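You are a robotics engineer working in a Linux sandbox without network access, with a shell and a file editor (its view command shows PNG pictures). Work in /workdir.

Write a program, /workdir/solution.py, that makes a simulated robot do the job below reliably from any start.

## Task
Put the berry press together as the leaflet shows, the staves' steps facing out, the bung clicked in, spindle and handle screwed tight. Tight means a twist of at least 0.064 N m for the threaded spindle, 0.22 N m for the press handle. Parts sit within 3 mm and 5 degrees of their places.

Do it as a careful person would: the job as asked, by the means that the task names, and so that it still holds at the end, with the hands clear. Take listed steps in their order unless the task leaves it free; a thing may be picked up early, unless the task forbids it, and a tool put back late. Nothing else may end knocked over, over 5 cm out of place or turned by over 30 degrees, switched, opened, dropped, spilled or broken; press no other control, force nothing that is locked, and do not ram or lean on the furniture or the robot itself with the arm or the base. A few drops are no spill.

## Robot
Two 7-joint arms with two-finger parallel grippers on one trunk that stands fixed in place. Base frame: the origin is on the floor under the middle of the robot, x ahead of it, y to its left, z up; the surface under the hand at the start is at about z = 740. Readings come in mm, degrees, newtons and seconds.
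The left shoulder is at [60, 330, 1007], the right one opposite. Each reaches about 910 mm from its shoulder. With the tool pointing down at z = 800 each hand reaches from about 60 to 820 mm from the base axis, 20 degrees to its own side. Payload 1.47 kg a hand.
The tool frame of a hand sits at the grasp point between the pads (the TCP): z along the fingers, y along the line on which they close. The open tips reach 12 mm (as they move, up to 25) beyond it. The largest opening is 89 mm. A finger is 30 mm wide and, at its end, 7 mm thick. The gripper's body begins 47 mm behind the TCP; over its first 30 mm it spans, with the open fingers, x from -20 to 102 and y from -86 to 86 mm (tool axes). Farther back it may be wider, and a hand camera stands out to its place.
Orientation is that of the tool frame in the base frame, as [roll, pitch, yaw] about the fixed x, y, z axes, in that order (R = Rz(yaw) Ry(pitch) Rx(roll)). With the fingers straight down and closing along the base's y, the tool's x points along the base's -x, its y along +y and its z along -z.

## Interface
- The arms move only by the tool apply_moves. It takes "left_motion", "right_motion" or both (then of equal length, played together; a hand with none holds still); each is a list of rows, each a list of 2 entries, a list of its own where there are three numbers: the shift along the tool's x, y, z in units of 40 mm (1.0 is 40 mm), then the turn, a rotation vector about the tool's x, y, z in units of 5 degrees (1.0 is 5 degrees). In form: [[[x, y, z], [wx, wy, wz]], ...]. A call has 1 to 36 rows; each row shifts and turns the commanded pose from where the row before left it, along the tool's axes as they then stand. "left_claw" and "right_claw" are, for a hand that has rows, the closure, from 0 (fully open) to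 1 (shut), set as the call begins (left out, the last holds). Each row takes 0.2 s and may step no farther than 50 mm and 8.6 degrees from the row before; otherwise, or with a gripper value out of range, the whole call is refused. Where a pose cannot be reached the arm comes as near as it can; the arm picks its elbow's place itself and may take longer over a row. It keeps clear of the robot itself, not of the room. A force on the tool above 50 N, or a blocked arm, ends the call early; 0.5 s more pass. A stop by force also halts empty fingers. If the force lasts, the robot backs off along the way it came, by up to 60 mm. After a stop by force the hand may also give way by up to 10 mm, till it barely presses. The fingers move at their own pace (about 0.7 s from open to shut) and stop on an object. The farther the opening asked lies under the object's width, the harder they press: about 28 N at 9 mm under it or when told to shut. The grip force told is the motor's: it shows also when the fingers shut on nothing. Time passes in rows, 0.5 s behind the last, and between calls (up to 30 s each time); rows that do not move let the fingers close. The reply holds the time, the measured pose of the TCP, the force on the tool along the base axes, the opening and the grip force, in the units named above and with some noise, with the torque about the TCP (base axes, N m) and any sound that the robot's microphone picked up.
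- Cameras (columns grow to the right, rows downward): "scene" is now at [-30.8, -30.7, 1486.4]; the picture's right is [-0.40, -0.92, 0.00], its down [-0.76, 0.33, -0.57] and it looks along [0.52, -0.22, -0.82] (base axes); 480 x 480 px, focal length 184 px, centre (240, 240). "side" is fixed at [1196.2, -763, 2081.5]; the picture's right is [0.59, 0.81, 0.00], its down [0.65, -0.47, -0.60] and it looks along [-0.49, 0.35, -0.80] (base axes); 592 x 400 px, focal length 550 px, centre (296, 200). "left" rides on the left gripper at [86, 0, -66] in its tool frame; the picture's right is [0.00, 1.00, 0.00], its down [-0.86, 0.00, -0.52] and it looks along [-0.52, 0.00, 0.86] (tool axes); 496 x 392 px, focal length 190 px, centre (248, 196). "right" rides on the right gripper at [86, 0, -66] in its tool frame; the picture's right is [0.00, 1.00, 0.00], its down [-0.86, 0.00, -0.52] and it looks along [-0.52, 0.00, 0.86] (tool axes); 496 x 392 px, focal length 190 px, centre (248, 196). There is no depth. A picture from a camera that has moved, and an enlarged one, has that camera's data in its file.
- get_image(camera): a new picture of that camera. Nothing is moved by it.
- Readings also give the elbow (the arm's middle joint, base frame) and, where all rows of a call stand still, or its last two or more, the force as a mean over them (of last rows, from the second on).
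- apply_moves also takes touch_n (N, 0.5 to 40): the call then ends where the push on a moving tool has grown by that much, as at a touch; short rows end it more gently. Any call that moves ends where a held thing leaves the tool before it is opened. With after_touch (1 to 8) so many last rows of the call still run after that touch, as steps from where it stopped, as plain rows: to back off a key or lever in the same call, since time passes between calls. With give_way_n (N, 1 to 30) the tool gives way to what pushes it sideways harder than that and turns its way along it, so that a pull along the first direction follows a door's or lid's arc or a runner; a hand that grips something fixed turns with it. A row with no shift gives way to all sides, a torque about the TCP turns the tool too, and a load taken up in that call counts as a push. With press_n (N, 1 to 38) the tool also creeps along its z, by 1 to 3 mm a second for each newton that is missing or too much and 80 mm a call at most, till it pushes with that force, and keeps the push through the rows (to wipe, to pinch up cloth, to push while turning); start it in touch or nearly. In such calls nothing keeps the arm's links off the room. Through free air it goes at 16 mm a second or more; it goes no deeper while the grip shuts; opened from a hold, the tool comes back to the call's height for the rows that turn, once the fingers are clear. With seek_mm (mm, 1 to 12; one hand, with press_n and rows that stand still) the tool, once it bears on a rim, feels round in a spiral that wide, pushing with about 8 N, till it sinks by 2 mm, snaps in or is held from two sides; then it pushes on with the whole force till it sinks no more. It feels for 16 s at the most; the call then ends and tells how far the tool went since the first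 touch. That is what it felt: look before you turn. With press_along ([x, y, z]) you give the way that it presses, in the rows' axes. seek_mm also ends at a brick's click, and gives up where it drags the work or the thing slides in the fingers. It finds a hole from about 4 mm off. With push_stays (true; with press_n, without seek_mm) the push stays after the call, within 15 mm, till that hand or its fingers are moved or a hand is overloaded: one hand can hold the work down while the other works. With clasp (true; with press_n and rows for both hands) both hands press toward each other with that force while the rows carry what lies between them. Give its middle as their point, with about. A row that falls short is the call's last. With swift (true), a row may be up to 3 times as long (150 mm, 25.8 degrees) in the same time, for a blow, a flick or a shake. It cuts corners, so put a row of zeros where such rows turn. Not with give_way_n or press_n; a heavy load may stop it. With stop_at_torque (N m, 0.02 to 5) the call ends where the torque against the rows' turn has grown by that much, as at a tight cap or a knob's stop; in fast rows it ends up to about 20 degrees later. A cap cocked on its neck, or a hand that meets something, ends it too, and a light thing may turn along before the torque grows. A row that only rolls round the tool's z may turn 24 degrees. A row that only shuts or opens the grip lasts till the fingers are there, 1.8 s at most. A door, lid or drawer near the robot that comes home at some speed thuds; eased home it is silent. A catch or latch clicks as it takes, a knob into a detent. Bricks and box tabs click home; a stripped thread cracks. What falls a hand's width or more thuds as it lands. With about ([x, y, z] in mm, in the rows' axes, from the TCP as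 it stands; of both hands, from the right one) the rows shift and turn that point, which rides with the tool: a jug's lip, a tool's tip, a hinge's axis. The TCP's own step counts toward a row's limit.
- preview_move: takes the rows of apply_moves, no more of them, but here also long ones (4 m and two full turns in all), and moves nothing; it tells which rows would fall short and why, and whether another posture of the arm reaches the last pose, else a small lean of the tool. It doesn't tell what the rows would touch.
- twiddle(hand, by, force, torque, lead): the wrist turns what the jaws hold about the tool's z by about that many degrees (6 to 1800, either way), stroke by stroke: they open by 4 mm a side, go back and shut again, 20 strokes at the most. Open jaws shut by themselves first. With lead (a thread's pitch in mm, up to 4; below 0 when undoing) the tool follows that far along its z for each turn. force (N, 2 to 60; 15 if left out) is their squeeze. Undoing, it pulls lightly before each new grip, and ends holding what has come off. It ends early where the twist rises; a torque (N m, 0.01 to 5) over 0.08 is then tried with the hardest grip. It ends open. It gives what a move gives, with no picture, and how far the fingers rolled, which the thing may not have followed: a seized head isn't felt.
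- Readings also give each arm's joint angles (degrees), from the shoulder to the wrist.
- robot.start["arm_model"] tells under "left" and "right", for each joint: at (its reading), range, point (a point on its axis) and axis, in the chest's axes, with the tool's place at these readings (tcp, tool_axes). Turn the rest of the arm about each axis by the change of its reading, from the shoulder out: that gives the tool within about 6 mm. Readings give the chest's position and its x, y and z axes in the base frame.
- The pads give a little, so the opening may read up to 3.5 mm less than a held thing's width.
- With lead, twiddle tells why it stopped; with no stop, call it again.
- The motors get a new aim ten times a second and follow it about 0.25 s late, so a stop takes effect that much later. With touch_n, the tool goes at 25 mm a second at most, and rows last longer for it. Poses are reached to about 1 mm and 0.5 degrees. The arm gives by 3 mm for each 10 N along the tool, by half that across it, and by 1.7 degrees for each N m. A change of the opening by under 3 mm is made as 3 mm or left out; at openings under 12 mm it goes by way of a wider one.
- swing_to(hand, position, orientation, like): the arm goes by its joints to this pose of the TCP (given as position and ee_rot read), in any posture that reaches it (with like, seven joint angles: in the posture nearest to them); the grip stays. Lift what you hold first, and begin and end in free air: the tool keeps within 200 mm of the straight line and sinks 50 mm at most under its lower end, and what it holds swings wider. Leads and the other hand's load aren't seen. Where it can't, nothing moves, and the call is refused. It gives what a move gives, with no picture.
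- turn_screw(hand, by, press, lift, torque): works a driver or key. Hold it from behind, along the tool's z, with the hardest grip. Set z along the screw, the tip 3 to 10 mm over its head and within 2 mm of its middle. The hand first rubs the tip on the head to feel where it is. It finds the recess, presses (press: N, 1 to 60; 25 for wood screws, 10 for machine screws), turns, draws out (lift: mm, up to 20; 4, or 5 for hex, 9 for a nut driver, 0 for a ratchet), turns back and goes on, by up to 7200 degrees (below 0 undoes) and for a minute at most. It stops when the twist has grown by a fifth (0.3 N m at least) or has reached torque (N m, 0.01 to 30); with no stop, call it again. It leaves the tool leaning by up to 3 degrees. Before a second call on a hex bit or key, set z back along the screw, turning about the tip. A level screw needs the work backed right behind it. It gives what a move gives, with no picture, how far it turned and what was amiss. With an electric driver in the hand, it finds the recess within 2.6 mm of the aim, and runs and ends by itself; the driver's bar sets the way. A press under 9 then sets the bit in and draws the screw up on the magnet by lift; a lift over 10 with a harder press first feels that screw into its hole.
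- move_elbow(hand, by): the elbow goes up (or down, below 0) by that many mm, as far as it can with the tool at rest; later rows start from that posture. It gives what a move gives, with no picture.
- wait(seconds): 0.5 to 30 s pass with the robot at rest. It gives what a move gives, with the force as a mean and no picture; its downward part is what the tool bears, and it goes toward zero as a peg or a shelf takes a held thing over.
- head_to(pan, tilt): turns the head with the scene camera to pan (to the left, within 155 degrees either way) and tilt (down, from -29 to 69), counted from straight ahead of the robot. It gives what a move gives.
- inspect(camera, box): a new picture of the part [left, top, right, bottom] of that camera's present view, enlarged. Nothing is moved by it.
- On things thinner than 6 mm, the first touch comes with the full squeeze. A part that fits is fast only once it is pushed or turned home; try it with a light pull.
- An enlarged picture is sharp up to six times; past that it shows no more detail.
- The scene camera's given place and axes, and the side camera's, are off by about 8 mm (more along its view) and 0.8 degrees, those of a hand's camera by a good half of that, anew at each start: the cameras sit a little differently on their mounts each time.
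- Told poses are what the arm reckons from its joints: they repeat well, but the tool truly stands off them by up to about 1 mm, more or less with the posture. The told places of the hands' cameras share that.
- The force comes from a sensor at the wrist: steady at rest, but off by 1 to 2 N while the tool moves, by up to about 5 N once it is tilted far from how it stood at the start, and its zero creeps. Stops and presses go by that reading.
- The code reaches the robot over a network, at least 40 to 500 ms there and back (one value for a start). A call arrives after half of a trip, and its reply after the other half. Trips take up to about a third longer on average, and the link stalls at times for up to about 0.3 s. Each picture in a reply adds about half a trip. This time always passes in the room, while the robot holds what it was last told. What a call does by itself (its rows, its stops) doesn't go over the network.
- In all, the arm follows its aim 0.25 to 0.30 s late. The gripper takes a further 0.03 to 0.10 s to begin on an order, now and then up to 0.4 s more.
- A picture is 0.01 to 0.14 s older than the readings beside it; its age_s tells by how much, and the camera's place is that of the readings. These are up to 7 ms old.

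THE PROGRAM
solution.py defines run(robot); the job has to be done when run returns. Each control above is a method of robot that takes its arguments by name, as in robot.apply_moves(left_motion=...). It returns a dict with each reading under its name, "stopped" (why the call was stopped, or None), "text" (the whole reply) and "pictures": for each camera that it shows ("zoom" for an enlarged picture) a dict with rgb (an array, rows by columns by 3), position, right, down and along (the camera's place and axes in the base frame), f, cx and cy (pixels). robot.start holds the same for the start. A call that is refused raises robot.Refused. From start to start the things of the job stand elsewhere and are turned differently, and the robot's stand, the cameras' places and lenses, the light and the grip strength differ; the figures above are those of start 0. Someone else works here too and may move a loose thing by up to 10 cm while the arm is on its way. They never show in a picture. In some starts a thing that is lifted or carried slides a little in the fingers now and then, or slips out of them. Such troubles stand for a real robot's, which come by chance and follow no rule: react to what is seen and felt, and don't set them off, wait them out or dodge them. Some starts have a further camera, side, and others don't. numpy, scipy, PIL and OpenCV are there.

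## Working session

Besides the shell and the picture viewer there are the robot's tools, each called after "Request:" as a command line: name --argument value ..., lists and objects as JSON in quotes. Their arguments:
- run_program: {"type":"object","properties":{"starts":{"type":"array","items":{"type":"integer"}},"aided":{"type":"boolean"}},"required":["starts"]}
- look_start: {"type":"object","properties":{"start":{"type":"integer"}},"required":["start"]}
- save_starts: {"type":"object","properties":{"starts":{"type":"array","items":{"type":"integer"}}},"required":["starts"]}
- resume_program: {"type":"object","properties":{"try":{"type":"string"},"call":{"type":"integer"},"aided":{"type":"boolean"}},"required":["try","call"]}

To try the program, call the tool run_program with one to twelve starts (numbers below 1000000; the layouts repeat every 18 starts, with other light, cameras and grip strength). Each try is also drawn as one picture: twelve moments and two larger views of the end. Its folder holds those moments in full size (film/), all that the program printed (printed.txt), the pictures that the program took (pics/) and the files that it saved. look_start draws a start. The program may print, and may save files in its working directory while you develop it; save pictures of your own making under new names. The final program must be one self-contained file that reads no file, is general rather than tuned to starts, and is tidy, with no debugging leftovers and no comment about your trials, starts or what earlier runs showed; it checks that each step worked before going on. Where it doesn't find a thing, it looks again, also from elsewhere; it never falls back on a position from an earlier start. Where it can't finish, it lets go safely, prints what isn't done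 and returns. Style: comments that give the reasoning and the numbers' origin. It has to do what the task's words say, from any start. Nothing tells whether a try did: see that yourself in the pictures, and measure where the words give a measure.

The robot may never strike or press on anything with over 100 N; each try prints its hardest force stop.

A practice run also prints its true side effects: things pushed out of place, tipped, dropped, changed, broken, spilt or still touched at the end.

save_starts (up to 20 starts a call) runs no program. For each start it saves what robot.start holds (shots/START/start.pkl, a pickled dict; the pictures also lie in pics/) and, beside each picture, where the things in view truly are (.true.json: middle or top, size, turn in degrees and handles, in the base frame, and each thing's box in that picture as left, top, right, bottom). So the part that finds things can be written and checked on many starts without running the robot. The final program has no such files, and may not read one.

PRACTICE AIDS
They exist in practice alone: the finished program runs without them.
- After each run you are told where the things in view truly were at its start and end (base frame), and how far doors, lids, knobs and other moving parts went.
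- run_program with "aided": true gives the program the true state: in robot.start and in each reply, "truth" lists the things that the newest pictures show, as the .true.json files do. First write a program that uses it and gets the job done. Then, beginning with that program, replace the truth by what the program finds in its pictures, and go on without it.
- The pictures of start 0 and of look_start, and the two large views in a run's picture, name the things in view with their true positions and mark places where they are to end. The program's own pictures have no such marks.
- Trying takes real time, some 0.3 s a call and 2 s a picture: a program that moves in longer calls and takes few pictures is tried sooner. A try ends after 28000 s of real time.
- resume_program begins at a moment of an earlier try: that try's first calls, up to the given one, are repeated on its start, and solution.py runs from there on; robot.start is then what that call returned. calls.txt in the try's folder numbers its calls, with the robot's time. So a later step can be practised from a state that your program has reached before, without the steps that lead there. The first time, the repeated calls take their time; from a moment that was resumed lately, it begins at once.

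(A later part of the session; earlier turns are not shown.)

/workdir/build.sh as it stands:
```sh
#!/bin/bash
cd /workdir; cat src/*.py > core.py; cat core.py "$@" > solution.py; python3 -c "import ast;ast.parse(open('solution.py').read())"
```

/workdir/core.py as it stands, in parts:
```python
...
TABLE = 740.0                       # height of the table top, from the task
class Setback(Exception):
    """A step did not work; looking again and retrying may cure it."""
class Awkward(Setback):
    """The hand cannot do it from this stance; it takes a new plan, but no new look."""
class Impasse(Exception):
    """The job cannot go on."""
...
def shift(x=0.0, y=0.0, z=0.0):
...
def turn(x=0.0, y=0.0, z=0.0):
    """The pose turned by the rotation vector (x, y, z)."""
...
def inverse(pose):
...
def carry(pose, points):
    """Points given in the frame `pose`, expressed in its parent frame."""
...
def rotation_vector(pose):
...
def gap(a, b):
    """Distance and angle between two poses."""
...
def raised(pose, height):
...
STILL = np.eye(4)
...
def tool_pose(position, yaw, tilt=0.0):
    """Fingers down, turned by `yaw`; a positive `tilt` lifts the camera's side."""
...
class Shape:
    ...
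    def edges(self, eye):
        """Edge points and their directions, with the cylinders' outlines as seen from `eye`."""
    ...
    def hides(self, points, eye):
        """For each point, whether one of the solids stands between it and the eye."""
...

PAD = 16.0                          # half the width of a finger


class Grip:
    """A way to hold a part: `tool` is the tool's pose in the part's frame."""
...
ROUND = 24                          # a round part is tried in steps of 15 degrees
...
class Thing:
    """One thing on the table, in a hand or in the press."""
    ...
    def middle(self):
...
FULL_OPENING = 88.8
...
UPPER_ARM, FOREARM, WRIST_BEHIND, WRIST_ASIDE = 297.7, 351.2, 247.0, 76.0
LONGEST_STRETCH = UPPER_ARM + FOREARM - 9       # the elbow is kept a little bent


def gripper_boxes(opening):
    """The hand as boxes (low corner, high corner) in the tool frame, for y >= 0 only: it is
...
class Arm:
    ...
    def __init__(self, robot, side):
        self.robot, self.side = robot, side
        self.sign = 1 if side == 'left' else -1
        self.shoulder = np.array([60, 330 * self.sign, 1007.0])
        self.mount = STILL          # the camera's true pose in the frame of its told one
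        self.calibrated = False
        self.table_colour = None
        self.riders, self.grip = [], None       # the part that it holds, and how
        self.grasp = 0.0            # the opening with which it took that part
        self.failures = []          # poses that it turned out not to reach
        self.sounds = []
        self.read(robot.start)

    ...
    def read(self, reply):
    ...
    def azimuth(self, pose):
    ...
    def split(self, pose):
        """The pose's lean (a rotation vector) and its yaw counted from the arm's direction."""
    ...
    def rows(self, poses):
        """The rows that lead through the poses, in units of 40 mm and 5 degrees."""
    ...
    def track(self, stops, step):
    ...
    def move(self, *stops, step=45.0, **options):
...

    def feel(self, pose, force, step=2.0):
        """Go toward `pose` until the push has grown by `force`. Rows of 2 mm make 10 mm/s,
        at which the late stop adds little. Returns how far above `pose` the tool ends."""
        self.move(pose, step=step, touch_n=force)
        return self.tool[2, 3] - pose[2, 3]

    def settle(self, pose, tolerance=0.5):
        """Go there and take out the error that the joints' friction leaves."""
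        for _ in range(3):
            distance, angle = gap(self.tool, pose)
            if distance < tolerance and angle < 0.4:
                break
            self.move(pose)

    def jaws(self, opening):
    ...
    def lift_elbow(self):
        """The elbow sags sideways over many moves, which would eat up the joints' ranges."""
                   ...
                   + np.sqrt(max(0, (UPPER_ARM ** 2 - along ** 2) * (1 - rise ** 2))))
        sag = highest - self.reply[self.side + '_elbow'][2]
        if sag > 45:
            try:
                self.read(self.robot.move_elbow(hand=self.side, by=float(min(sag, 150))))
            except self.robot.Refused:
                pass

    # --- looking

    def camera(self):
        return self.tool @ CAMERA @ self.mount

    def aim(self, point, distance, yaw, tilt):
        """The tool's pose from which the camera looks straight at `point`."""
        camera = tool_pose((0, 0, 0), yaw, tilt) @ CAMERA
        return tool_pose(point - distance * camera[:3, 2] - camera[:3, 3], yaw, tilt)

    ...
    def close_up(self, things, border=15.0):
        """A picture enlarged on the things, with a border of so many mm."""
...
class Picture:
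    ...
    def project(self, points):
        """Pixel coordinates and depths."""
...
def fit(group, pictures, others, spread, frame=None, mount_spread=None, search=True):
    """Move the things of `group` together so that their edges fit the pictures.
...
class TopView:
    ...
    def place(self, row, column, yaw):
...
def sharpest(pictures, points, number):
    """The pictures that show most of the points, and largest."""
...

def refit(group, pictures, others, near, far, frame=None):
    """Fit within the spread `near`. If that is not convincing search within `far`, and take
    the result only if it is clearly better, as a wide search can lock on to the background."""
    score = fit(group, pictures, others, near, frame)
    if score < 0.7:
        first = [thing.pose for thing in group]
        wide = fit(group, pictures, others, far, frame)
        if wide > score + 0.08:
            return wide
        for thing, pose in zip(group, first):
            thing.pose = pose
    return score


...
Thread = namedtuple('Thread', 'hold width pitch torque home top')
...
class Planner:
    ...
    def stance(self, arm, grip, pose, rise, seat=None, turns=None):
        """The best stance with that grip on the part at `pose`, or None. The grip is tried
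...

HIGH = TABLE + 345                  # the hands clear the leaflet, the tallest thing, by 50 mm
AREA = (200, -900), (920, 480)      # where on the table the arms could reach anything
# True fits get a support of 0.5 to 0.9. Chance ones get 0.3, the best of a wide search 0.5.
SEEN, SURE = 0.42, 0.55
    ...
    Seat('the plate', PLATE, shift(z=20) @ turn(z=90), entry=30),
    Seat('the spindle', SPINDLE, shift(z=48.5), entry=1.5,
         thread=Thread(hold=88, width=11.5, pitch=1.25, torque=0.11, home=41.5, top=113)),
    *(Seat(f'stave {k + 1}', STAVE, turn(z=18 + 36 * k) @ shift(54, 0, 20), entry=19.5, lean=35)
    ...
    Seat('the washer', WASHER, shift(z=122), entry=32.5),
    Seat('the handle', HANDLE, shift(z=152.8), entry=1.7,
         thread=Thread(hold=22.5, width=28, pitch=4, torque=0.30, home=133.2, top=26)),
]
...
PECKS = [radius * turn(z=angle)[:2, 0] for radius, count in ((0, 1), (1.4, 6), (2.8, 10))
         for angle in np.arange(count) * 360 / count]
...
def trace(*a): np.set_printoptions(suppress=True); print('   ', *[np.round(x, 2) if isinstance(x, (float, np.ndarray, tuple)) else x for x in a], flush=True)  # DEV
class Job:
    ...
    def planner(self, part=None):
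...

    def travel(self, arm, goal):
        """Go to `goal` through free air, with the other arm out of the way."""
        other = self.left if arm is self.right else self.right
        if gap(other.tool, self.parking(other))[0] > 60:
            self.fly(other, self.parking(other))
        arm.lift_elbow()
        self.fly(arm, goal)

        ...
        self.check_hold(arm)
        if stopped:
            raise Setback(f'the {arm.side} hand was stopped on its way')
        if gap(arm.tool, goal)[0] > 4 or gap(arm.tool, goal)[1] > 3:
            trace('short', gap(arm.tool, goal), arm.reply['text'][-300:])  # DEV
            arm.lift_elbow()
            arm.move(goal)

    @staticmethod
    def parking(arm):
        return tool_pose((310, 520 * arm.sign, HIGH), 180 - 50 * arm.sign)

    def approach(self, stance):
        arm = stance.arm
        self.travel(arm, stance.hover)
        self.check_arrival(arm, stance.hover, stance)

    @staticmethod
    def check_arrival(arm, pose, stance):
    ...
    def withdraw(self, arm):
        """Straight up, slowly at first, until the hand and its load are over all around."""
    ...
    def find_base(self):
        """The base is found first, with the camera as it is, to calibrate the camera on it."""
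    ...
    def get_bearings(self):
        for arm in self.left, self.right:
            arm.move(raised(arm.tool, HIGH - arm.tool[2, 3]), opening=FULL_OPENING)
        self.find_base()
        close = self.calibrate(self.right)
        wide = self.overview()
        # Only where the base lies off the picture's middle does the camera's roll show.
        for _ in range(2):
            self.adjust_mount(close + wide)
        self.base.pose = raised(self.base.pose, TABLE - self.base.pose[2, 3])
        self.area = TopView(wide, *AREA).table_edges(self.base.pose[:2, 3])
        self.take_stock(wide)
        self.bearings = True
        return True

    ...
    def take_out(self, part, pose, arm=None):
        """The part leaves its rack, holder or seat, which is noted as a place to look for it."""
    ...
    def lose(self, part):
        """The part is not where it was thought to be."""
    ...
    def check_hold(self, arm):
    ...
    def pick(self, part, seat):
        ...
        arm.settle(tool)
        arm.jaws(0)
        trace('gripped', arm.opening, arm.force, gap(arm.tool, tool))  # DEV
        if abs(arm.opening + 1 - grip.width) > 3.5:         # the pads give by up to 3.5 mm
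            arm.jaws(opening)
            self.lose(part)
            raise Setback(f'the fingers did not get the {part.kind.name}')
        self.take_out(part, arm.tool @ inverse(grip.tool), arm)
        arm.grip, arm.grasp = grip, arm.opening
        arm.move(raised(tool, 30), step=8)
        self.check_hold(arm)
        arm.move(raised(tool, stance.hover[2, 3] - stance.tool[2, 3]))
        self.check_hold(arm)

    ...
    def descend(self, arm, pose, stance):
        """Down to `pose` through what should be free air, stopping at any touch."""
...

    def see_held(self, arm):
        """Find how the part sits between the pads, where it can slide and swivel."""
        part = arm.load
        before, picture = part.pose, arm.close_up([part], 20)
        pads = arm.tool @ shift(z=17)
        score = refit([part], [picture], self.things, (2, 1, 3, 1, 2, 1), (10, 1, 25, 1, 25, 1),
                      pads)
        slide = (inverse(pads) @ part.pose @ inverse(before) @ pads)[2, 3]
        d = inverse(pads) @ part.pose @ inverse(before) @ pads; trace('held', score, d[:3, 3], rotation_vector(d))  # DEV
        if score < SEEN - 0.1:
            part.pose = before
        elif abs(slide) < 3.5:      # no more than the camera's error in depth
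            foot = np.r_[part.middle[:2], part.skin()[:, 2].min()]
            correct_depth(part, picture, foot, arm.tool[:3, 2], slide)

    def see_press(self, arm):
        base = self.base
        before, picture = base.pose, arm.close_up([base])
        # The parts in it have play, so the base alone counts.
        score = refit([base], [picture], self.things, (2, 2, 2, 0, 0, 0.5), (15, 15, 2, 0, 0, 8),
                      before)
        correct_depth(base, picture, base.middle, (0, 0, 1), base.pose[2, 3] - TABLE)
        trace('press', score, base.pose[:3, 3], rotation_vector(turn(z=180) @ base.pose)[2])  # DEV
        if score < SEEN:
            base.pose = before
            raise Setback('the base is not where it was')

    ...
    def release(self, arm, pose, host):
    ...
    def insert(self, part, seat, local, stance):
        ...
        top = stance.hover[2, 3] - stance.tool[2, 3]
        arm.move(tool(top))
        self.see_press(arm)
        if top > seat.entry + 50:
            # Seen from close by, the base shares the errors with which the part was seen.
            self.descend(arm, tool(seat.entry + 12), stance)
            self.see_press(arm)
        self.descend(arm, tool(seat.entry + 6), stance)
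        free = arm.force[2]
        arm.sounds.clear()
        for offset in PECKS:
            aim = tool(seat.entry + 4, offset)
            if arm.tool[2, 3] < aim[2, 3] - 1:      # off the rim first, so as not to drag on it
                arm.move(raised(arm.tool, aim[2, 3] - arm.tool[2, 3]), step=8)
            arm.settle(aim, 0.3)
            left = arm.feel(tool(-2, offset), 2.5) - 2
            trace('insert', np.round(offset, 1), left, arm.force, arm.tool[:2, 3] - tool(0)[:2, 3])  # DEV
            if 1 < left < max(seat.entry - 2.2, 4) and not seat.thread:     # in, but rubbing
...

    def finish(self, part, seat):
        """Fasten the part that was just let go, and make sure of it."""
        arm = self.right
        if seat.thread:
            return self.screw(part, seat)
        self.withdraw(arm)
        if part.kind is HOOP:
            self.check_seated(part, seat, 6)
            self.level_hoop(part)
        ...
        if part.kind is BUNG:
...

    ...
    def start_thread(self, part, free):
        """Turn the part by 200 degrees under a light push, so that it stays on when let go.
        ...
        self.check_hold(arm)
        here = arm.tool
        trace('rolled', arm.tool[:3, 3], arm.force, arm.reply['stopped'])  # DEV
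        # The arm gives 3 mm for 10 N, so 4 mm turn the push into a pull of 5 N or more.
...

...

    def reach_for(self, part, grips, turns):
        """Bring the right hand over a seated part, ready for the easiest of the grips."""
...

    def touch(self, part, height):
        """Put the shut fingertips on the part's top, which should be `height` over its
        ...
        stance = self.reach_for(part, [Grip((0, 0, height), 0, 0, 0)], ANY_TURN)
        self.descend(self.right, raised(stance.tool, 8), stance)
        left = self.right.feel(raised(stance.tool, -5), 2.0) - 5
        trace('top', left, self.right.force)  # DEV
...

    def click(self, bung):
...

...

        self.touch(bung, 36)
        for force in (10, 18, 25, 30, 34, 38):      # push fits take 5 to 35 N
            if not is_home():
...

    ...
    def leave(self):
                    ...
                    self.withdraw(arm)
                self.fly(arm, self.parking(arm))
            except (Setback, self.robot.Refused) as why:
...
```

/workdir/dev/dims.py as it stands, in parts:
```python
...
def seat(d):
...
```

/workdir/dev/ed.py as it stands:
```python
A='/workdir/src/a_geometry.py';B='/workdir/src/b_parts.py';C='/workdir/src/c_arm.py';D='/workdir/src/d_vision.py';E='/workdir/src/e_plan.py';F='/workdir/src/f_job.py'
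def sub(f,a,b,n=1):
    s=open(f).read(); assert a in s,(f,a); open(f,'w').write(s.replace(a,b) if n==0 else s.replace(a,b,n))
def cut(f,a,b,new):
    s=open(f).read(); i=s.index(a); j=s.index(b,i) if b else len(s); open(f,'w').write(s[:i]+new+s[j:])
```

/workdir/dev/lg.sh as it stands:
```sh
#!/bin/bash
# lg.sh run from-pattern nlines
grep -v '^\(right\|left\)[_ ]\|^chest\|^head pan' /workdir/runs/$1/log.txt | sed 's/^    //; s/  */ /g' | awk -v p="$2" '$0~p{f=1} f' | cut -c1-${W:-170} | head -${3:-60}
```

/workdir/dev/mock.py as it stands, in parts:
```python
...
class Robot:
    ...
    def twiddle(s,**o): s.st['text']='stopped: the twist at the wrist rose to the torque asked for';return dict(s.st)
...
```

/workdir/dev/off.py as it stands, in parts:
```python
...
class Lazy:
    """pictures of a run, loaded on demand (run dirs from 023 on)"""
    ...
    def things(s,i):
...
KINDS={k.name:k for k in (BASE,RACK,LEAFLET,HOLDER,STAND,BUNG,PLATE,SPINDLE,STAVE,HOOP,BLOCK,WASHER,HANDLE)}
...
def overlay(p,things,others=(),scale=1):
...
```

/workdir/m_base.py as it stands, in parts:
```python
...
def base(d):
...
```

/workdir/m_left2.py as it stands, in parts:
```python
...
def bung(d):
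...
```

```bash
cd /workdir && for r in 111 119 121 114 122 113; do echo == $r; grep -v '^\(right\|left\)[_ ]\|^chest\|^head pan' runs/023_start$r/log.txt | sed 's/^    //; s/  */ /g' | grep -B4 -A3 "\] lost" | grep -v "lookalike\|press\|sight" | cut -c1-150 | head -$([ $r = 111 ] && echo 7 || echo 16); done
```

```text
== 111
[23] gripped 16.0 [ 0. -4. -0.7] [0.92 0.17]
[23] deliver [ 350.16 -212.3 783.52] 11.09 [ 17.5 -30.31 0. ] 91.85
[23] lost 0.0 [ 338.5 -215.1 919.6] 5.9, -347.1, 1271.0]
heard: thud
stopped in row 13 (left hand): the held thing left the tool; the commanded pose is now the measured one
Setback in fitting the bung: the bung has slipped out of the fingers.
--
== 119
[18] gripped 16.4 [-0.1 -0.2 -0.2] [1.47 0.23]
[18] deliver [376. -72. 766.82] 23.41 [-0. 0. 0.] 140.77
[19] held 0.64 [-1.57 0.47 -0.01] [ 0.79 1.83 -0.7 ]
[19] lost 0.0 [376.6 -71. 787. ] elbow: [142.0, -277.1, 1287.9]
stopped in row 24 (right hand): the held thing left the tool; the commanded pose is now the measured one
Setback in fitting the bung: the bung has slipped out of the fingers.
== 121
[18] gripped 15.5 [ 0.2 -0.1 0.3] [0.57 0.25]
[18] deliver [598. 6.08 770.1 ] 27.14 [-15. 0. 0.] 238.01
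[19] held 0.67 [-0.81 -0.66 0.49] [ 1.71 1.41 -0.34]
[19] lost 0.0 [597.4 6.8 822.6] _elbow: [289.8, -211.0, 1154.8]
stopped in row 17 (right hand): the held thing left the tool; the commanded pose is now the measured one
Setback in fitting the bung: the bung has slipped out of the fingers.
== 114
[31] ===== the plate 253.0
[31] pick plate [ 520.06 -338.55 757. ] right grip 0 cost 0.06 0.36 direct yaw [-0. 0. 0.] 191.71
[32] gripped 30.7 [-0.4 -0.4 0. ] [0.35 0.26]
[32] lost 0.0 [ 520.1 -337.9 918.9] _elbow: [117.0, -331.9, 1299.0]
stopped in row 3 (right hand): the held thing left the tool; the commanded pose is now the measured one
Setback in fitting the plate: the plate has slipped out of the fingers.
[44] find plate [0.75] [ 521.22 -334.5 757. ] [0. 0. 9.8]
--
[53] insert [-0.9 -2.7] 5.92 [ 2.8 1.8 -1.9] [-0.52 0.63]
[53] insert [ 0.9 -2.7] 5.92 [-0.7 0.8 0.2] [-0.22 0.73]
[53] insert [ 2.3 -1.6] 5.92 [-1.7 0.4 0.3] [-0.12 0.63]
Setback in fitting the spindle: the spindle would not enter its seat.
[53] lost 0.0 [ 606.1 -149.9 1020.4] : [209.1, -298.9, 1263.0]
stopped in row 3 (right hand): the held thing left the tool; the commanded pose is now the measured one
Setback in fitting the spindle: the spindle has slipped out of the fingers.
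[65] find spindle [0.42, 0.23, 0.72] [ 605.15 -148.83 843.95] [ 0.12 0.06 -88.61]
== 122
[58] insert [0. 0.] 9.97 [-0.2 0.1 0.9] [0.07 0.6 ]
[58] pushed 10.17 [-0.6 0. 1.2]
[58] lost 0.0 [ 455. -198.3 819.8] e tool's z of: [240.0, -110.0]
stopped in row 3 (right hand): the force on the tool changed by as much as was asked; the commanded pose now lies on the row's line, as far along as t
Setback in fitting the plate: the plate has slipped out of the fingers.
[70] find plate [0.34, 0.85, 0.85] [ 454.81 -200.95 778.63] [ -0.61 1.45 -89.86]
--
[79] pick stave [507.47 4.94 798.3 ] right grip 0 cost 0.23 1.48 direct yaw [-0. 0. 0.] 226.53
[80] gripped 9.2 [-0.2 0. 0.5] [0.94 0.37]
[80] lost 0.0 [510.6 4.5 972.6] [182.8, -264.9, 1270.0]
stopped in row 3 (right hand): the held thing left the tool; the commanded pose is now the measured one
Setback in fitting stave 1: the stave has slipped out of the fingers.
== 113
[163] ===== the hoop 1281.0
[163] pick hoop [ 563.7 -525.37 748.45] right grip 0 cost 0.38 2.22 direct yaw [0. 0. 0.] 103.9
[164] gripped 16.0 [ 1.1 -0.4 0.5] [0.22 0.22]
[164] lost 0.0 [ 563.2 -448. 901.9] t_elbow: [174.0, -344.9, 1280.9]
stopped in row 3 (right hand): the held thing left the tool; the commanded pose is now the measured one
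Setback in fitting the hoop: the hoop has slipped out of the fingers.
[176] find hoop [0.67] [ 563.36 -525.5 748.45] [ 0. 0. 90.32]
[176] pick hoop [ 563.36 -525.5 748.45] right grip 0 cost 0.38 2.22 direct yaw [0. 0. 0.] 103.47
[177] gripped 16.0 [1. 0.1 0.7] [0.34 0.12]
[177] deliver seat 2.22 [-0. 0. 0.] 276.27
[177] lost 0.0 [ 560.2 -444.1 938.6] 5.0, -363.9, 1287.1]
heard: thud
stopped in row 3 (right hand): the held thing left the tool; the commanded pose is now the measured one
Setback in fitting the hoop: the hoop has slipped out of the fingers.
```

```bash
cd /workdir
grep -h "snap" runs/023*/log.txt | grep click | awk '{print $3}' | tr '\n' ' '; echo; grep -h -A1 "deliver seat\|\] press" runs/023*/log.txt | grep -c "insert"; python3 - <<'E'
import glob,re,collections
C=collections.defaultdict(list)
for f in glob.glob('/workdir/runs/023*/log.txt'):
    name=None;n=0
    for l in open(f):
        if '=====' in l:
            if name: C[re.sub(r' \d+','',name)].append(n)
            name=' '.join(l.split('=====')[1].split()[:-1]);n=0
        if '] insert' in l: n+=1
for k,v in C.items(): print(k,sorted(v))
E
dev/lg.sh 023_start118 "===== the handle" 30 | cut -c1-200
```

```text
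25 18 18 25 18 10 25 10 25 
135
the bung [1, 1, 1, 1, 1, 1, 1, 1, 1, 1, 1]
the plate [1, 1, 1, 1, 1, 1, 1, 3, 5, 6, 19]
the spindle [1, 1, 1, 1, 1, 2, 2]
stave [1, 1, 1, 1, 1, 1, 1, 1, 1, 1, 1, 1, 1, 1, 1, 1, 1, 1, 1, 1, 1, 1, 1, 1, 1, 1, 1, 1, 1, 1, 1, 1, 1, 1, 1, 1, 1, 1, 1, 1, 1, 1, 1, 1, 1, 2, 3, 3, 4, 4, 4, 4, 5, 5, 5, 6, 6, 12, 20, 35]
the hoop [1, 1, 1, 1, 1, 1]
the lower block [1, 1, 1, 1, 1, 3]
the upper block [1, 1, 1, 1, 1, 1]
the washer [1, 1, 1, 1, 1, 5]
[107] ===== the handle 1188.1
[107] pick handle [ 318.42 -131.81 753. ] right grip 0 cost 0.8 0.35 direct yaw [-0. 0. 0.] 143.02
[108] sight 0.86 [ 0.12 -0.71 0. ] 0.01
[108] gripped 27.9 [-0.4 0.1 1. ] [0.63 0.29]
[108] deliver seat 0.35 [-0. 0. 0.] 250.75
[109] held 0.78 [-0.31 0.12 0.18] [-0.48 0.43 0.63]
[110] press 0.86 [ 455.66 -300.87 740. ] -0.01
[110] insert [0. 0.] 1.03 [ 0.4 0.3 -2.3] [-0.16 0.21]
[110] rolled [ 455.4 -300.2 922.6] [0.2 0.8 1. ] None
[110] pulled 0.1 [ 1.8 1. -9.3] -1.0
[110] twiddle [ 455.2 -300.8 941.6] ['fingers rolled: 0.0', 'strokes: 0', 'stopped: the jaws are shut, and hold nothing']
[110] twiddle [ 455.3 -300.8 941.6] ['fingers rolled: 0.0', 'strokes: 0', 'stopped: the jaws are shut, and hold nothing']
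[110] twiddle [ 455.3 -300.8 941.6] ['fingers rolled: 0.0', 'strokes: 0', 'stopped: the jaws are shut, and hold nothing']
[110] twiddle [ 455.3 -300.8 941.6] ['fingers rolled: 0.0', 'strokes: 0', 'stopped: the jaws are shut, and hold nothing']
[110] twiddle [ 455.3 -300.8 941.6] ['fingers rolled: 0.0', 'strokes: 0', 'stopped: the jaws are shut, and hold nothing']
[110] twiddle [ 455.3 -300.8 941.6] ['fingers rolled: 0.0', 'strokes: 0', 'stopped: the jaws are shut, and hold nothing']
Giving up: the handle does not get tight. Not done: the handle.
cpu 128.407720078
```

```bash
cd /workdir/dev && grep -h "twiddle\|\] top\|rolled" ../runs/023_start11[39]/log.txt | cut -c1-190 | sed 's/  */ /g'; cp -r ../src /workdir/dev/src_023
```

```text
 [29] top -0.5 [0.1 0.3 0.6]
 [38] rolled [ 504.8 -300.4 902.4] [-4.8 1.6 4.9] None
 [38] rolled [ 504.7 -300.2 902.9] [-4.4 2.6 3.1] None
 [38] twiddle [ 505.2 -299.7 899.6] ['chest axes: [[1.0, 0.0, 0.0], [0.0, 1.0, 0.0], [0.0, 0.0, 1.0]]', 'fingers rolled: 720.0', 'strokes: 5']
 [38] twiddle [ 505.4 -300.1 896.8] ['chest axes: [[1.0, 0.0, 0.0], [0.0, 1.0, 0.0], [0.0, 0.0, 1.0]]', 'fingers rolled: 720.0', 'strokes: 5']
 [38] twiddle [ 505.1 -300.2 895.5] ['fingers rolled: 510.0', 'strokes: 5', 'stopped: the twist at the wrist rose to the torque asked for']
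 [38] top -0.5 [0.3 0.1 0.6]
 [212] rolled [ 504.6 -300.5 921.8] [-2.1 2.7 2.8] None
 [212] twiddle [ 504.6 -300.7 930.3] ['chest axes: [[1.0, 0.0, 0.0], [0.0, 1.0, 0.0], [0.0, 0.0, 1.0]]', 'fingers rolled: 720.0', 'strokes: 5']
 [212] twiddle [ 504.8 -299.9 922.6] ['chest axes: [[1.0, 0.0, 0.0], [0.0, 1.0, 0.0], [0.0, 0.0, 1.0]]', 'fingers rolled: 720.0', 'strokes: 5']
 [212] twiddle [ 504.9 -300. 920.6] ['fingers rolled: 203.0', 'strokes: 4', 'stopped: the twist at the wrist rose to the torque asked for']
 [212] top -0.9 [0. 0.1 1.3]
 [46] top -0.4 [ 0. -0.4 0. ]
 [55] rolled [ 454.2 -201.7 901.4] [-6.1 -5.1 4.6] None
 [55] twiddle [ 454.9 -199.9 898.2] ['chest axes: [[1.0, 0.0, 0.0], [0.0, 1.0, 0.0], [0.0, 0.0, 1.0]]', 'fingers rolled: 720.0', 'strokes: 5']
 [55] twiddle [ 454.5 -200.3 895.1] ['chest axes: [[1.0, 0.0, 0.0], [0.0, 1.0, 0.0], [0.0, 0.0, 1.0]]', 'fingers rolled: 720.0', 'strokes: 5']
 [55] twiddle [ 455.3 -201.1 894.1] ['fingers rolled: 494.0', 'strokes: 5', 'stopped: the twist at the wrist rose to the torque asked for']
 [55] top -0.8 [-0.2 -0.3 -0.1]
 [163] rolled [ 454.5 -201.7 921.5] [-4.3 -1.7 2.7] None
 [163] twiddle [ 454.2 -198.8 940.9] ['fingers rolled: 0.0', 'strokes: 0', 'stopped: the jaws are shut, and hold nothing']
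 [163] twiddle [ 454.2 -198.7 940.9] ['fingers rolled: 0.0', 'strokes: 0', 'stopped: the jaws are shut, and hold nothing']
 [163] twiddle [ 454.2 -198.7 940.9] ['fingers rolled: 0.0', 'strokes: 0', 'stopped: the jaws are shut, and hold nothing']
 [163] twiddle [ 454.2 -198.7 940.9] ['fingers rolled: 0.0', 'strokes: 0', 'stopped: the jaws are shut, and hold nothing']
 [163] twiddle [ 454.2 -198.7 940.9] ['fingers rolled: 0.0', 'strokes: 0', 'stopped: the jaws are shut, and hold nothing']
 [163] twiddle [ 454.2 -198.7 940.9] ['fingers rolled: 0.0', 'strokes: 0', 'stopped: the jaws are shut, and hold nothing']
```

```bash
cd /workdir/dev && python3 - <<'E'
from ed import *
# ---- arm
sub(C,'''        for _ in range(3):
            distance, angle = gap(self.tool, pose)''','''        for _ in range(5):
            distance, angle = gap(self.tool, pose)''')
sub(C,'''    def feel(self, pose, force, step=2.0):''','''    def reaches(self, *stops):
        """Whether the arm can follow that way from its present posture."""
        poses = self.track(stops, 45)
        poses = poses[::-(len(poses) // 36 + 1)][::-1]      # a preview has 36 rows at most
        try:
            reply = self.robot.preview_move(**{self.side + '_motion': self.rows(poses)})
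        except self.robot.Refused:  # too long to be previewed
            return False
        return 'fall short' not in reply['text']

    def feel(self, pose, force, step=2.0):''')
sub(C,'''    # --- looking
''','''    def unwind(self):
        """In the parking place, take the posture with the most freedom. Straight moves can
        leave the shoulder half a turn from that, with two of its joints near their stops."""
        joints = self.reply[self.side + '_joint angles']
        if abs(np.subtract(joints, PARKED_JOINTS)).max() > 25:
            orientation = Rotation.from_matrix(self.parking[:3, :3]).as_euler('xyz', degrees=True)
            try:
                self.read(self.robot.swing_to(
                    hand=self.side, position=self.parking[:3, 3].tolist(),
                    orientation=orientation.tolist(), like=PARKED_JOINTS))
            except self.robot.Refused as why:
                trace('swing refused', joints, why)  # DEV
                self.lift_elbow()

    # --- looking
''')
sub(C,'''LONGEST_STRETCH = UPPER_ARM + FOREARM - 9       # the elbow is kept a little bent
''','''LONGEST_STRETCH = UPPER_ARM + FOREARM - 9       # the elbow is kept a little bent
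HIGH = TABLE + 345                  # the hands clear the leaflet, the tallest thing, by 50 mm
PARKED_JOINTS = [-30, -32, -5, 126, -3, 85, -84]        # either arm, with the elbow up
''')
sub(C,'''        self.mount = STILL          # the camera's''','''        self.parking = tool_pose((310, 520 * self.sign, HIGH), 180 - 50 * self.sign)
        self.mount = STILL          # the camera's''')
sub(F,'''HIGH = TABLE + 345                  # the hands clear the leaflet, the tallest thing, by 50 mm
''','')
cut(F,"    def travel(self, arm, goal):","    @staticmethod\n    def check_arrival",'''    def travel(self, arm, goal, *onward):
        """Go to `goal` through free air, with the other arm out of the way, in a posture that
        also reaches the poses `onward`."""
        other = self.left if arm is self.right else self.right
        if gap(other.tool, other.parking)[0] > 60:
            self.park(other)
        arm.lift_elbow()
        way = self.planner(arm.load).way(arm, goal)
        if not arm.reaches(*way, *onward):
            trace('no preview', arm.side, arm.reply[arm.side + '_joint angles'])  # DEV
            self.park(arm)
            way = self.planner(arm.load).way(arm, goal)
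        self.fly(arm, way)

    def fly(self, arm, way):
        stopped = arm.move(*way)
        self.check_hold(arm)
        if stopped:
            raise Setback(f'the {arm.side} hand was stopped on its way')
        distance, angle = gap(arm.tool, way[-1])
        if distance > 4 or angle > 3: trace('short', distance, angle, arm.reply[arm.side + '_joint angles'], re.findall(r'.*reach.*', arm.reply['text']))  # DEV
        if 4 < distance < 30 and angle < 10:    # a row that fell short has shifted the rest
            arm.move(way[-1])

    def park(self, arm):
        self.fly(arm, self.planner(arm.load).way(arm, arm.parking))
        arm.unwind()
        self.check_hold(arm)

    def approach(self, stance):
        self.travel(stance.arm, stance.hover, stance.tool)
        self.check_arrival(stance.arm, stance.hover, stance)

''')
sub(F,"self.fly(arm, self.parking(arm))","self.park(arm)")
sub(F,'''            arm.move(raised(arm.tool, HIGH - arm.tool[2, 3]), opening=FULL_OPENING)
        self.find_base()''','''            arm.move(raised(arm.tool, HIGH - arm.tool[2, 3]), opening=FULL_OPENING)
        for arm in self.left, self.right:
            self.park(arm)
        self.find_base()''')
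# ---- held part
sub(F,'''        arm.grip, arm.grasp = grip, arm.opening
''','''        arm.grip, arm.grasp = grip, arm.opening
        self.see_taken(arm)
''')
cut(F,"    def see_held(self, arm):","    def see_press",'''    def see_taken(self, arm):
        """Find how the part sits between the pads. A picture tells directions far better than
        distances, so this is done while the part still rests at its known height."""
        part, pads = arm.load, arm.tool @ shift(z=PAD_MIDDLE)
        before = part.pose
        score = fit([part], [arm.close_up([part], 20)], self.things, (3, 1, 0, 1, 2, 1), pads)
        d = inverse(pads) @ part.pose @ inverse(before) @ pads; trace('taken', score, d[:3, 3], rotation_vector(d))  # DEV
        if score < SEEN:
            part.pose = before

    def see_held(self, arm):
        """Find whether the part has slid down or swivelled between the pads since then."""
        part, pads = arm.load, arm.tool @ shift(z=PAD_MIDDLE)
        pads = pads @ turn(y=np.degrees(np.arctan2(-pads[2, 0], -pads[2, 2])))  # z points down
        before, picture = part.pose, arm.close_up([part], 20)
        results = [(SEEN - 0.1, before)]
        # (slide to start from, spread, handicap): the more freedom, the more must speak for it.
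        for slide, spread, handicap in ((0, (0, 1, 3, 1, 2, 1), 0), (5, (0, 1, 3, 1, 2, 1), 0.01),
                                        (10, (0, 1, 3, 1, 2, 1), 0.02),
                                        (5, (0, 1, 8, 1, 30, 1), 0.04),
                                        (5, (10, 1, 20, 1, 25, 1), 0.08)):
            part.pose = shift(*slide * pads[:3, 2]) @ before
            score = fit([part], [picture], self.things, spread, pads)
            results.append((score - handicap, part.pose))
        score, part.pose = max(results, key=lambda result: result[0])
        d = inverse(pads) @ part.pose @ inverse(before) @ pads; trace('held', score, d[:3, 3], rotation_vector(d), [float(round(r[0], 2)) for r in results[1:]])  # DEV

''')
sub(B,'''PAD = 16.0                          # half the width of a finger
''','''PAD = 16.0                          # half the width of a finger
PAD_MIDDLE = 17.0                   # beyond the TCP: about where a part is pinched
''')
# ---- insertion
cut(F,"        free = arm.force[2]\n        arm.sounds.clear()","    def finish",'''        free, rim = arm.force[2], seat.entry
        arm.sounds.clear()
        for offset in PECKS:
            aim = tool(rim + 4, offset)
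            if arm.tool[2, 3] < aim[2, 3] - 1:      # off the rim first, so as not to drag on it
                arm.move(raised(arm.tool, aim[2, 3] - arm.tool[2, 3]), step=8)
            arm.settle(aim, 0.3)
            left = arm.feel(tool(-2, offset), 2.5) - 2
            rim = max(rim, left)    # it seems higher if the part has slid down since it was seen
            trace('insert', np.round(offset, 1), left, arm.force, arm.tool[:2, 3] - tool(0)[:2, 3])  # DEV
            if 1 < left < max(rim - 2.2, 4) and not seat.thread:    # in, but rubbing
                left = arm.feel(tool(-0.5, offset), seat.push) - 0.5
                trace('pushed', left, arm.force)  # DEV
            self.check_hold(arm)
            # Far under the rim, what is left to go is only such a slide.
            if (left < 10 and self.start_thread(part, free) if seat.thread
                    else left < np.clip(seat.entry / 2, 4, 12)):
                return self.release(arm, self.base.pose @ raised(local, -seat.drop), self.base)
        raise Setback(f'{seat.name} would not enter its seat')

''')
cut(F,"        here = arm.tool\n        trace('rolled'","    def reach_for",'''        height = arm.tool[2, 3]
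        trace('rolled', arm.tool[:3, 3], arm.force, arm.reply['stopped'])  # DEV
        # The arm gives, so each of these steps either lifts the part or pulls 3 N harder.
        for _ in range(8):
            arm.move(raised(arm.tool, 1.2))
            trace('pulled', arm.tool[2, 3] - height, arm.force, free)  # DEV
            self.check_hold(arm)
            if arm.force[2] < free - 3:
                arm.move(raised(arm.tool, -1.5))
                return True
            if arm.tool[2, 3] > height + 2.5:
                break
        return False

    def screw(self, part, seat):
        """Screw the part down until it is tight, and feel whether it has got all the way."""
        arm, thread = self.right, seat.thread
        tips, tight = Grip((0, 0, thread.hold), 0, thread.width, 5), False
        for _ in range(8):          # twice the turns that the thread is long
            self.withdraw(arm)
            part.local = raised(part.local, self.touch(part, thread.top))
            left = part.local[2, 3] - thread.home
            if tight:
                self.withdraw(arm)
                if abs(left) > 3:
                    raise Impasse(f'{seat.name} has seized {left:.0f} mm short of its place')
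                return
            arm.move(raised(arm.tool, 5))
            arm.jaws(tips.loose)
            yaw = arm.split(arm.tool)[1] + arm.azimuth(arm.tool)
            tool = tool_pose((part.pose @ tips.tool)[:3, 3], yaw)
            arm.move(tool, step=5)
            arm.settle(tool)
            trace('ready', left, arm.tool[:3, 3], gap(arm.tool, tool))  # DEV
            height = arm.tool[2, 3]
            reply = arm.read(self.robot.twiddle(hand='right', by=720, force=20,
                                                torque=thread.torque, lead=thread.pitch))
            trace('twiddle', arm.tool[:3, 3], re.findall(r'(?:fingers|strokes|stopped).*', reply['text']))  # DEV
            part.local = raised(part.local, arm.tool[2, 3] - height)
            tight = 'torque asked for' in reply['text']
        raise Impasse(f'{seat.name} does not get tight')

''')
sub(F,'''        self.descend(self.right, raised(stance.tool, 8), stance)
        left = self.right.feel(raised(stance.tool, -5), 2.0) - 5''','''        self.descend(self.right, raised(stance.tool, 12), stance)
        left = self.right.feel(raised(stance.tool, -5), 2.0) - 5''')
sub(F,'''        self.touch(bung, 36)
''','''        left = self.touch(bung, 36)
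        if left > 1.8 or left < -3:
            self.withdraw(arm)
            if left < 0:
                self.lose(bung)
                raise Setback('the bung has fallen over')
            self.take_out(bung, raised(bung.pose, left))
            raise Awkward('the bung stands on the rim of its hole')
''')
sub(F,"entry=1.5,\n         thread=Thread(hold=88,","entry=1.5, drop=0.7,\n         thread=Thread(hold=97,")
sub(F,"entry=1.7,\n         thread=Thread(hold=22.5, width=28, pitch=4,","entry=1.7, drop=2.1,\n         thread=Thread(hold=23, width=28, pitch=3.83,")
E
cd .. && ./build.sh && grep -n "parking" core.py
```

```text
513:        self.parking = tool_pose((310, 520 * self.sign, HIGH), 180 - 50 * self.sign)
664:        """In the parking place, take the posture with the most freedom. Straight moves can
668:            orientation = Rotation.from_matrix(self.parking[:3, :3]).as_euler('xyz', degrees=True)
671:                    hand=self.side, position=self.parking[:3, 3].tolist(),
1416:        if gap(other.tool, other.parking)[0] > 60:
1437:        self.fly(arm, self.planner(arm.load).way(arm, arm.parking))
```

```bash
cd /workdir/dev && python3 - <<'E'
from ed import *
sub(F,"hold=97,","hold=88,")
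sub(D,'''def refit(group,''','''class Heap:
    """Pictures of one place from several sides, to search it for a part that has fallen there
    and may lean on other things or lie on top of them."""
    CELL, REACH, DIRECTIONS = 3.0, 32, 8    # the search reaches 32 cells from the middle

    def __init__(self, pictures, middle, known):
        self.pictures, self.known, self.middle = pictures, known, np.r_[middle[:2], TABLE]
        self.half = 2 * self.REACH          # the map of heights is wider by the largest part
        skin = np.vstack([thing.skin() for thing in known]) - self.middle
        cells = np.round(skin[:, :2] / self.CELL).astype(int) + self.half
        inside = ((cells >= 0) & (cells <= 2 * self.half)).all(1)
        heights = np.zeros((2 * self.half + 1,) * 2, np.float32)
        np.maximum.at(heights, tuple(cells[inside].T), skin[inside, 2])
        heights = cv2.morphologyEx(heights, cv2.MORPH_CLOSE, np.ones((3, 3), np.uint8))
        self.heights = np.lib.stride_tricks.sliding_window_view(heights, (2 * self.REACH + 1,) * 2)
        self.edges = [self.edge_maps(picture) for picture in pictures]

    def edge_maps(self, picture):
        """For each direction, how clearly an edge runs that way near each pixel."""
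        dx, dy = (cv2.Sobel(picture.image, -1, k, 1 - k, scale=1 / 8) for k in (1, 0))
        xx, yy, xy = (np.einsum('ijk,ijk->ij', a, b) for a, b in ((dx, dx), (dy, dy), (dx, dy)))
        weight = picture.mask / (xx + yy + (1.5 + picture.grain) ** 2)
        blur = 0.6 * self.CELL * picture.lens[0, 0] / picture.project([self.middle])[1][0]
        cos, sin = (cv2.GaussianBlur(f * weight, (0, 0), blur) for f in (yy - xx, -2 * xy))
        angles = 2 * np.pi * np.arange(self.DIRECTIONS) / self.DIRECTIONS
        maps = np.array([cos * np.cos(a) + sin * np.sin(a) for a in angles], np.float32)
        maps[:, (0, -1)] = 0
        return maps

    @staticmethod
    def attitudes(kind):
        """Turns about the part's middle, so close together that it is never 4 mm from one."""
        count = int(4 * np.pi * (min(kind.radius, 60) / 8) ** 2)
        girth = np.linalg.norm(kind.shape.skin[:, :2], axis=1).max()
        spins = 1 if kind.fold == ROUND else int(2 * np.pi * min(girth, 45) / 8 / kind.fold) + 1
        for k in range(count):      # a sunflower's spiral spreads them evenly
            lean = np.degrees(np.arccos(1 - 2 * k / (count - 1)))
            for spin in np.arange(spins) * 360 / kind.fold / spins:
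                yield turn(z=137.508 * k) @ turn(y=lean) @ turn(z=spin) @ shift(*-kind.middle)

    def best_place(self, kind, attitude):
        """Let the part down on to the heap everywhere. Returns its best score and pose."""
        skin = carry(attitude, kind.shape.skin[::len(kind.shape.skin) // 150 + 1])
        i, j = np.round(skin[:, :2].T / self.CELL).astype(int) + self.half - self.REACH
        z = (self.heights[i, j] - skin[:, 2, None, None].astype(np.float32)).max(0)
        x, y = self.CELL * np.mgrid[-self.REACH:self.REACH + 1, -self.REACH:self.REACH + 1]
        places = self.middle + np.c_[x.ravel(), y.ravel(), z.ravel()]
        pose, score = shift(*places[len(places) // 2]) @ attitude, 0
        for picture, maps in zip(self.pictures, self.edges):
            eye = carry(inverse(pose), picture.camera[:3, 3])
            points, tangents = kind.shape.edges(eye)
            some = np.linspace(0, len(points) - 1, 48).astype(int)
            some = some[~kind.shape.hides(points[some], eye)]
            ends = [picture.project(carry(pose, points[some] + s * tangents[some]))[0]
                    for s in (0, 1)]
            angles = np.arctan2(*(ends[1] - ends[0]).T[::-1])
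            layers = np.round(angles / np.pi * self.DIRECTIONS) % self.DIRECTIONS
            camera = picture.lens @ inverse(picture.camera)[:3]
            u, v, w = ((camera[:, :3] @ carry(attitude, points[some]).T).astype(np.float32)[..., None]
                       + (camera[:, :3] @ places.T + camera[:, 3:]).astype(np.float32)[:, None])
            height, width = maps.shape[1:]
            v = (v / w).clip(0, height - 1) + (height * layers[:, None]).astype(np.float32)
            score = score + cv2.remap(maps.reshape(-1, width), u / w, v, cv2.INTER_NEAREST).mean(0)
        return score.max(), shift(*places[score.argmax()]) @ attitude

    def candidates(self, kind, number):
        """The likeliest poses that differ from one another."""
        found = sorted((self.best_place(kind, attitude) for attitude in self.attitudes(kind)),
                       key=lambda place: -place[0])
        poses = []
        for _, pose in found:
            if len(poses) < number and all(gap(pose, other)[0] > 10 or gap(pose, other)[1] > 25
                                           for other in poses):
                poses.append(pose)
        return poses


def refit(group,''')
E
cd .. && ./build.sh && cd dev && grep -n "find stave\|find bung" ../runs/023_start122/log.txt ../runs/025*/log.txt | cut -c1-170 | head; cat > t_heap.py <<'E'
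from off import *
core.trace=lambda *a:None
r,i,name=sys.argv[1],int(sys.argv[2]),sys.argv[3];mid=np.array(eval(sys.argv[4]),float)
L=Lazy('/workdir/runs/'+r);P=[L[k] for k in range(i-11,i+1)];known=L.things(i)
known=[t for t in known if not(t.kind.name==name and np.linalg.norm(t.middle[:2]-mid[:2])<15)]
P=sharpest(P,mid[None]+np.random.uniform(-40,40,(50,3)),4)
t0=time.time();H=Heap(P,mid,known);k=KINDS[name];C=H.candidates(k,20);print(time.time()-t0)
R=[]
for n,c in enumerate(C):
    t=Thing(k,c);s=fit([t],P,known,(4,4,4,6,6,6));R.append((s,n,t))
for s,n,t in sorted(R,key=lambda r:-r[0])[:8]: print(n,'%.2f'%s,t.middle,t.pose[:3,2],t.pose[:3,0])
print(time.time()-t0)
t=max(R,key=lambda r:r[0])[2];ims=[]
for p in P[:4]:
    u,v=p.project([t.middle])[0][0];im=overlay(p,[t],known+[t],2);im=cv2.copyMakeBorder(im,200,200,200,200,0)
    u,v=int(np.clip(2*u,0,990)),int(np.clip(2*v,0,780));ims.append(im[v+50:v+350,u+50:u+350])
cv2.imwrite('/tmp/v%s.png'%name,np.hstack(ims)[...,::-1])
E
```

```text
../runs/023_start122/log.txt:21:    [17] find bung stand [0.75] [303.87 -84.72 745.35] [ 0.    0.   -8.45]
../runs/023_start122/log.txt:23:    [17] find bung [0.56] [374.95 125.45 748.55] [-10.09  89.59  10.09]
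../runs/023_start122/log.txt:31:    [30] find bung [0.51] [450.19 186.25 748.55] [-10.46  89.56  10.46]
../runs/023_start122/log.txt:138:    [92] find stave [0.28, 0.36] [507.27   6.66 797.37] [ -2.64  -1.16 170.86]
../runs/023_start122/log.txt:147:    [105] find stave [0.31, 0.63] [510.1    5.47 798.19] [  1.03   0.91 173.76]
../runs/023_start122/log.txt:155:    [118] find stave [0.29, 0.45] [508.7    1.9  797.33] [  1.93  -0.56 176.08]
../runs/023_start122/log.txt:163:    [131] find stave [0.21, 0.47] [508.62   7.26 784.32] [  0.64  19.19 170.2 ]
../runs/023_start122/log.txt:171:    [144] find stave [0.32, 0.66] [509.6    4.77 798.46] [  0.32  -0.9  174.43]
../runs/023_start122/log.txt:179:    [157] find stave [0.25, 0.41] [508.73   2.62 797.8 ] [  1.59   0.28 176.26]
../runs/025_start109/log.txt:21:    [17] find bung stand [0.71] [ 303.95 -132.61  745.35] [0.   0.   9.95]
```

```bash
cd /workdir/dev && python3 t_heap.py 023_start122 92 stave "(510,5,800)"; python3 t_heap.py 025_start109 48 bung "(372,-250,780)" ; python3 -c "
import cv2,numpy as np
a,b=cv2.imread('/tmp/vstave.png'),cv2.imread('/tmp/vbung.png');w=max(a.shape[1],b.shape[1])
cv2.imwrite('/tmp/v.png',np.vstack([cv2.copyMakeBorder(x,0,0,0,w-x.shape[1],0) for x in (a,b)]))"
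```

```text
30.54506230354309
3 0.87 [539.84  -3.97 822.12] [0. 0. 1.] [-0.99  0.16  0.  ]
0 0.87 [539.81  -3.92 822.09] [0. 0. 1.] [-0.99  0.16  0.  ]
2 0.73 [539.81  -3.79 821.53] [-0.  0. -1.] [ 0.99 -0.15 -0.  ]
1 0.65 [539.79  -3.87 821.26] [-0.01 -0.   -1.  ] [-0.99  0.15  0.01]
8 0.65 [539.96  -3.47 822.24] [0.01 0.02 1.  ] [ 0.99 -0.16 -0.  ]
6 0.62 [540.18  -2.28 843.8 ] [0.02 0.09 1.  ] [ 0.99 -0.14 -0.01]
15 0.56 [540.56  -4.45 822.18] [ 0.15 -0.02  0.99] [ 0.98 -0.15 -0.15]
16 0.49 [523.81 -47.89 802.27] [ 0.81  0.16 -0.56] [-0.11 -0.91 -0.41]
31.507654666900635
0.519273042678833
0 0.65 [ 349.35 -270.69  759.56] [ 0.03 -0.07 -1.  ] [ 0.6   0.8  -0.04]
11 0.60 [ 406.24 -229.14  792.26] [0.26 0.73 0.63] [ 0.24  0.58 -0.78]
3 0.59 [ 405.25 -261.23  789.28] [-0.07  0.8   0.59] [-0.1   0.58 -0.81]
18 0.59 [ 352.47 -277.73  758.17] [ 0.28 -0.47 -0.84] [-0.31  0.78 -0.54]
8 0.58 [ 402.62 -251.29  795.97] [ 0.35 -0.26  0.9 ] [ 0.71 -0.55 -0.43]
10 0.57 [ 403.1  -238.72  786.82] [ 0.28  0.96 -0.  ] [ 0.07 -0.02 -1.  ]
2 0.57 [ 405.91 -230.81  795.98] [ 0.02 -0.21  0.98] [-0.01 -0.98 -0.21]
4 0.56 [ 350.87 -275.46  760.91] [ 0.12 -0.39 -0.91] [ 0.19  0.91 -0.37]
1.3846549987792969
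```

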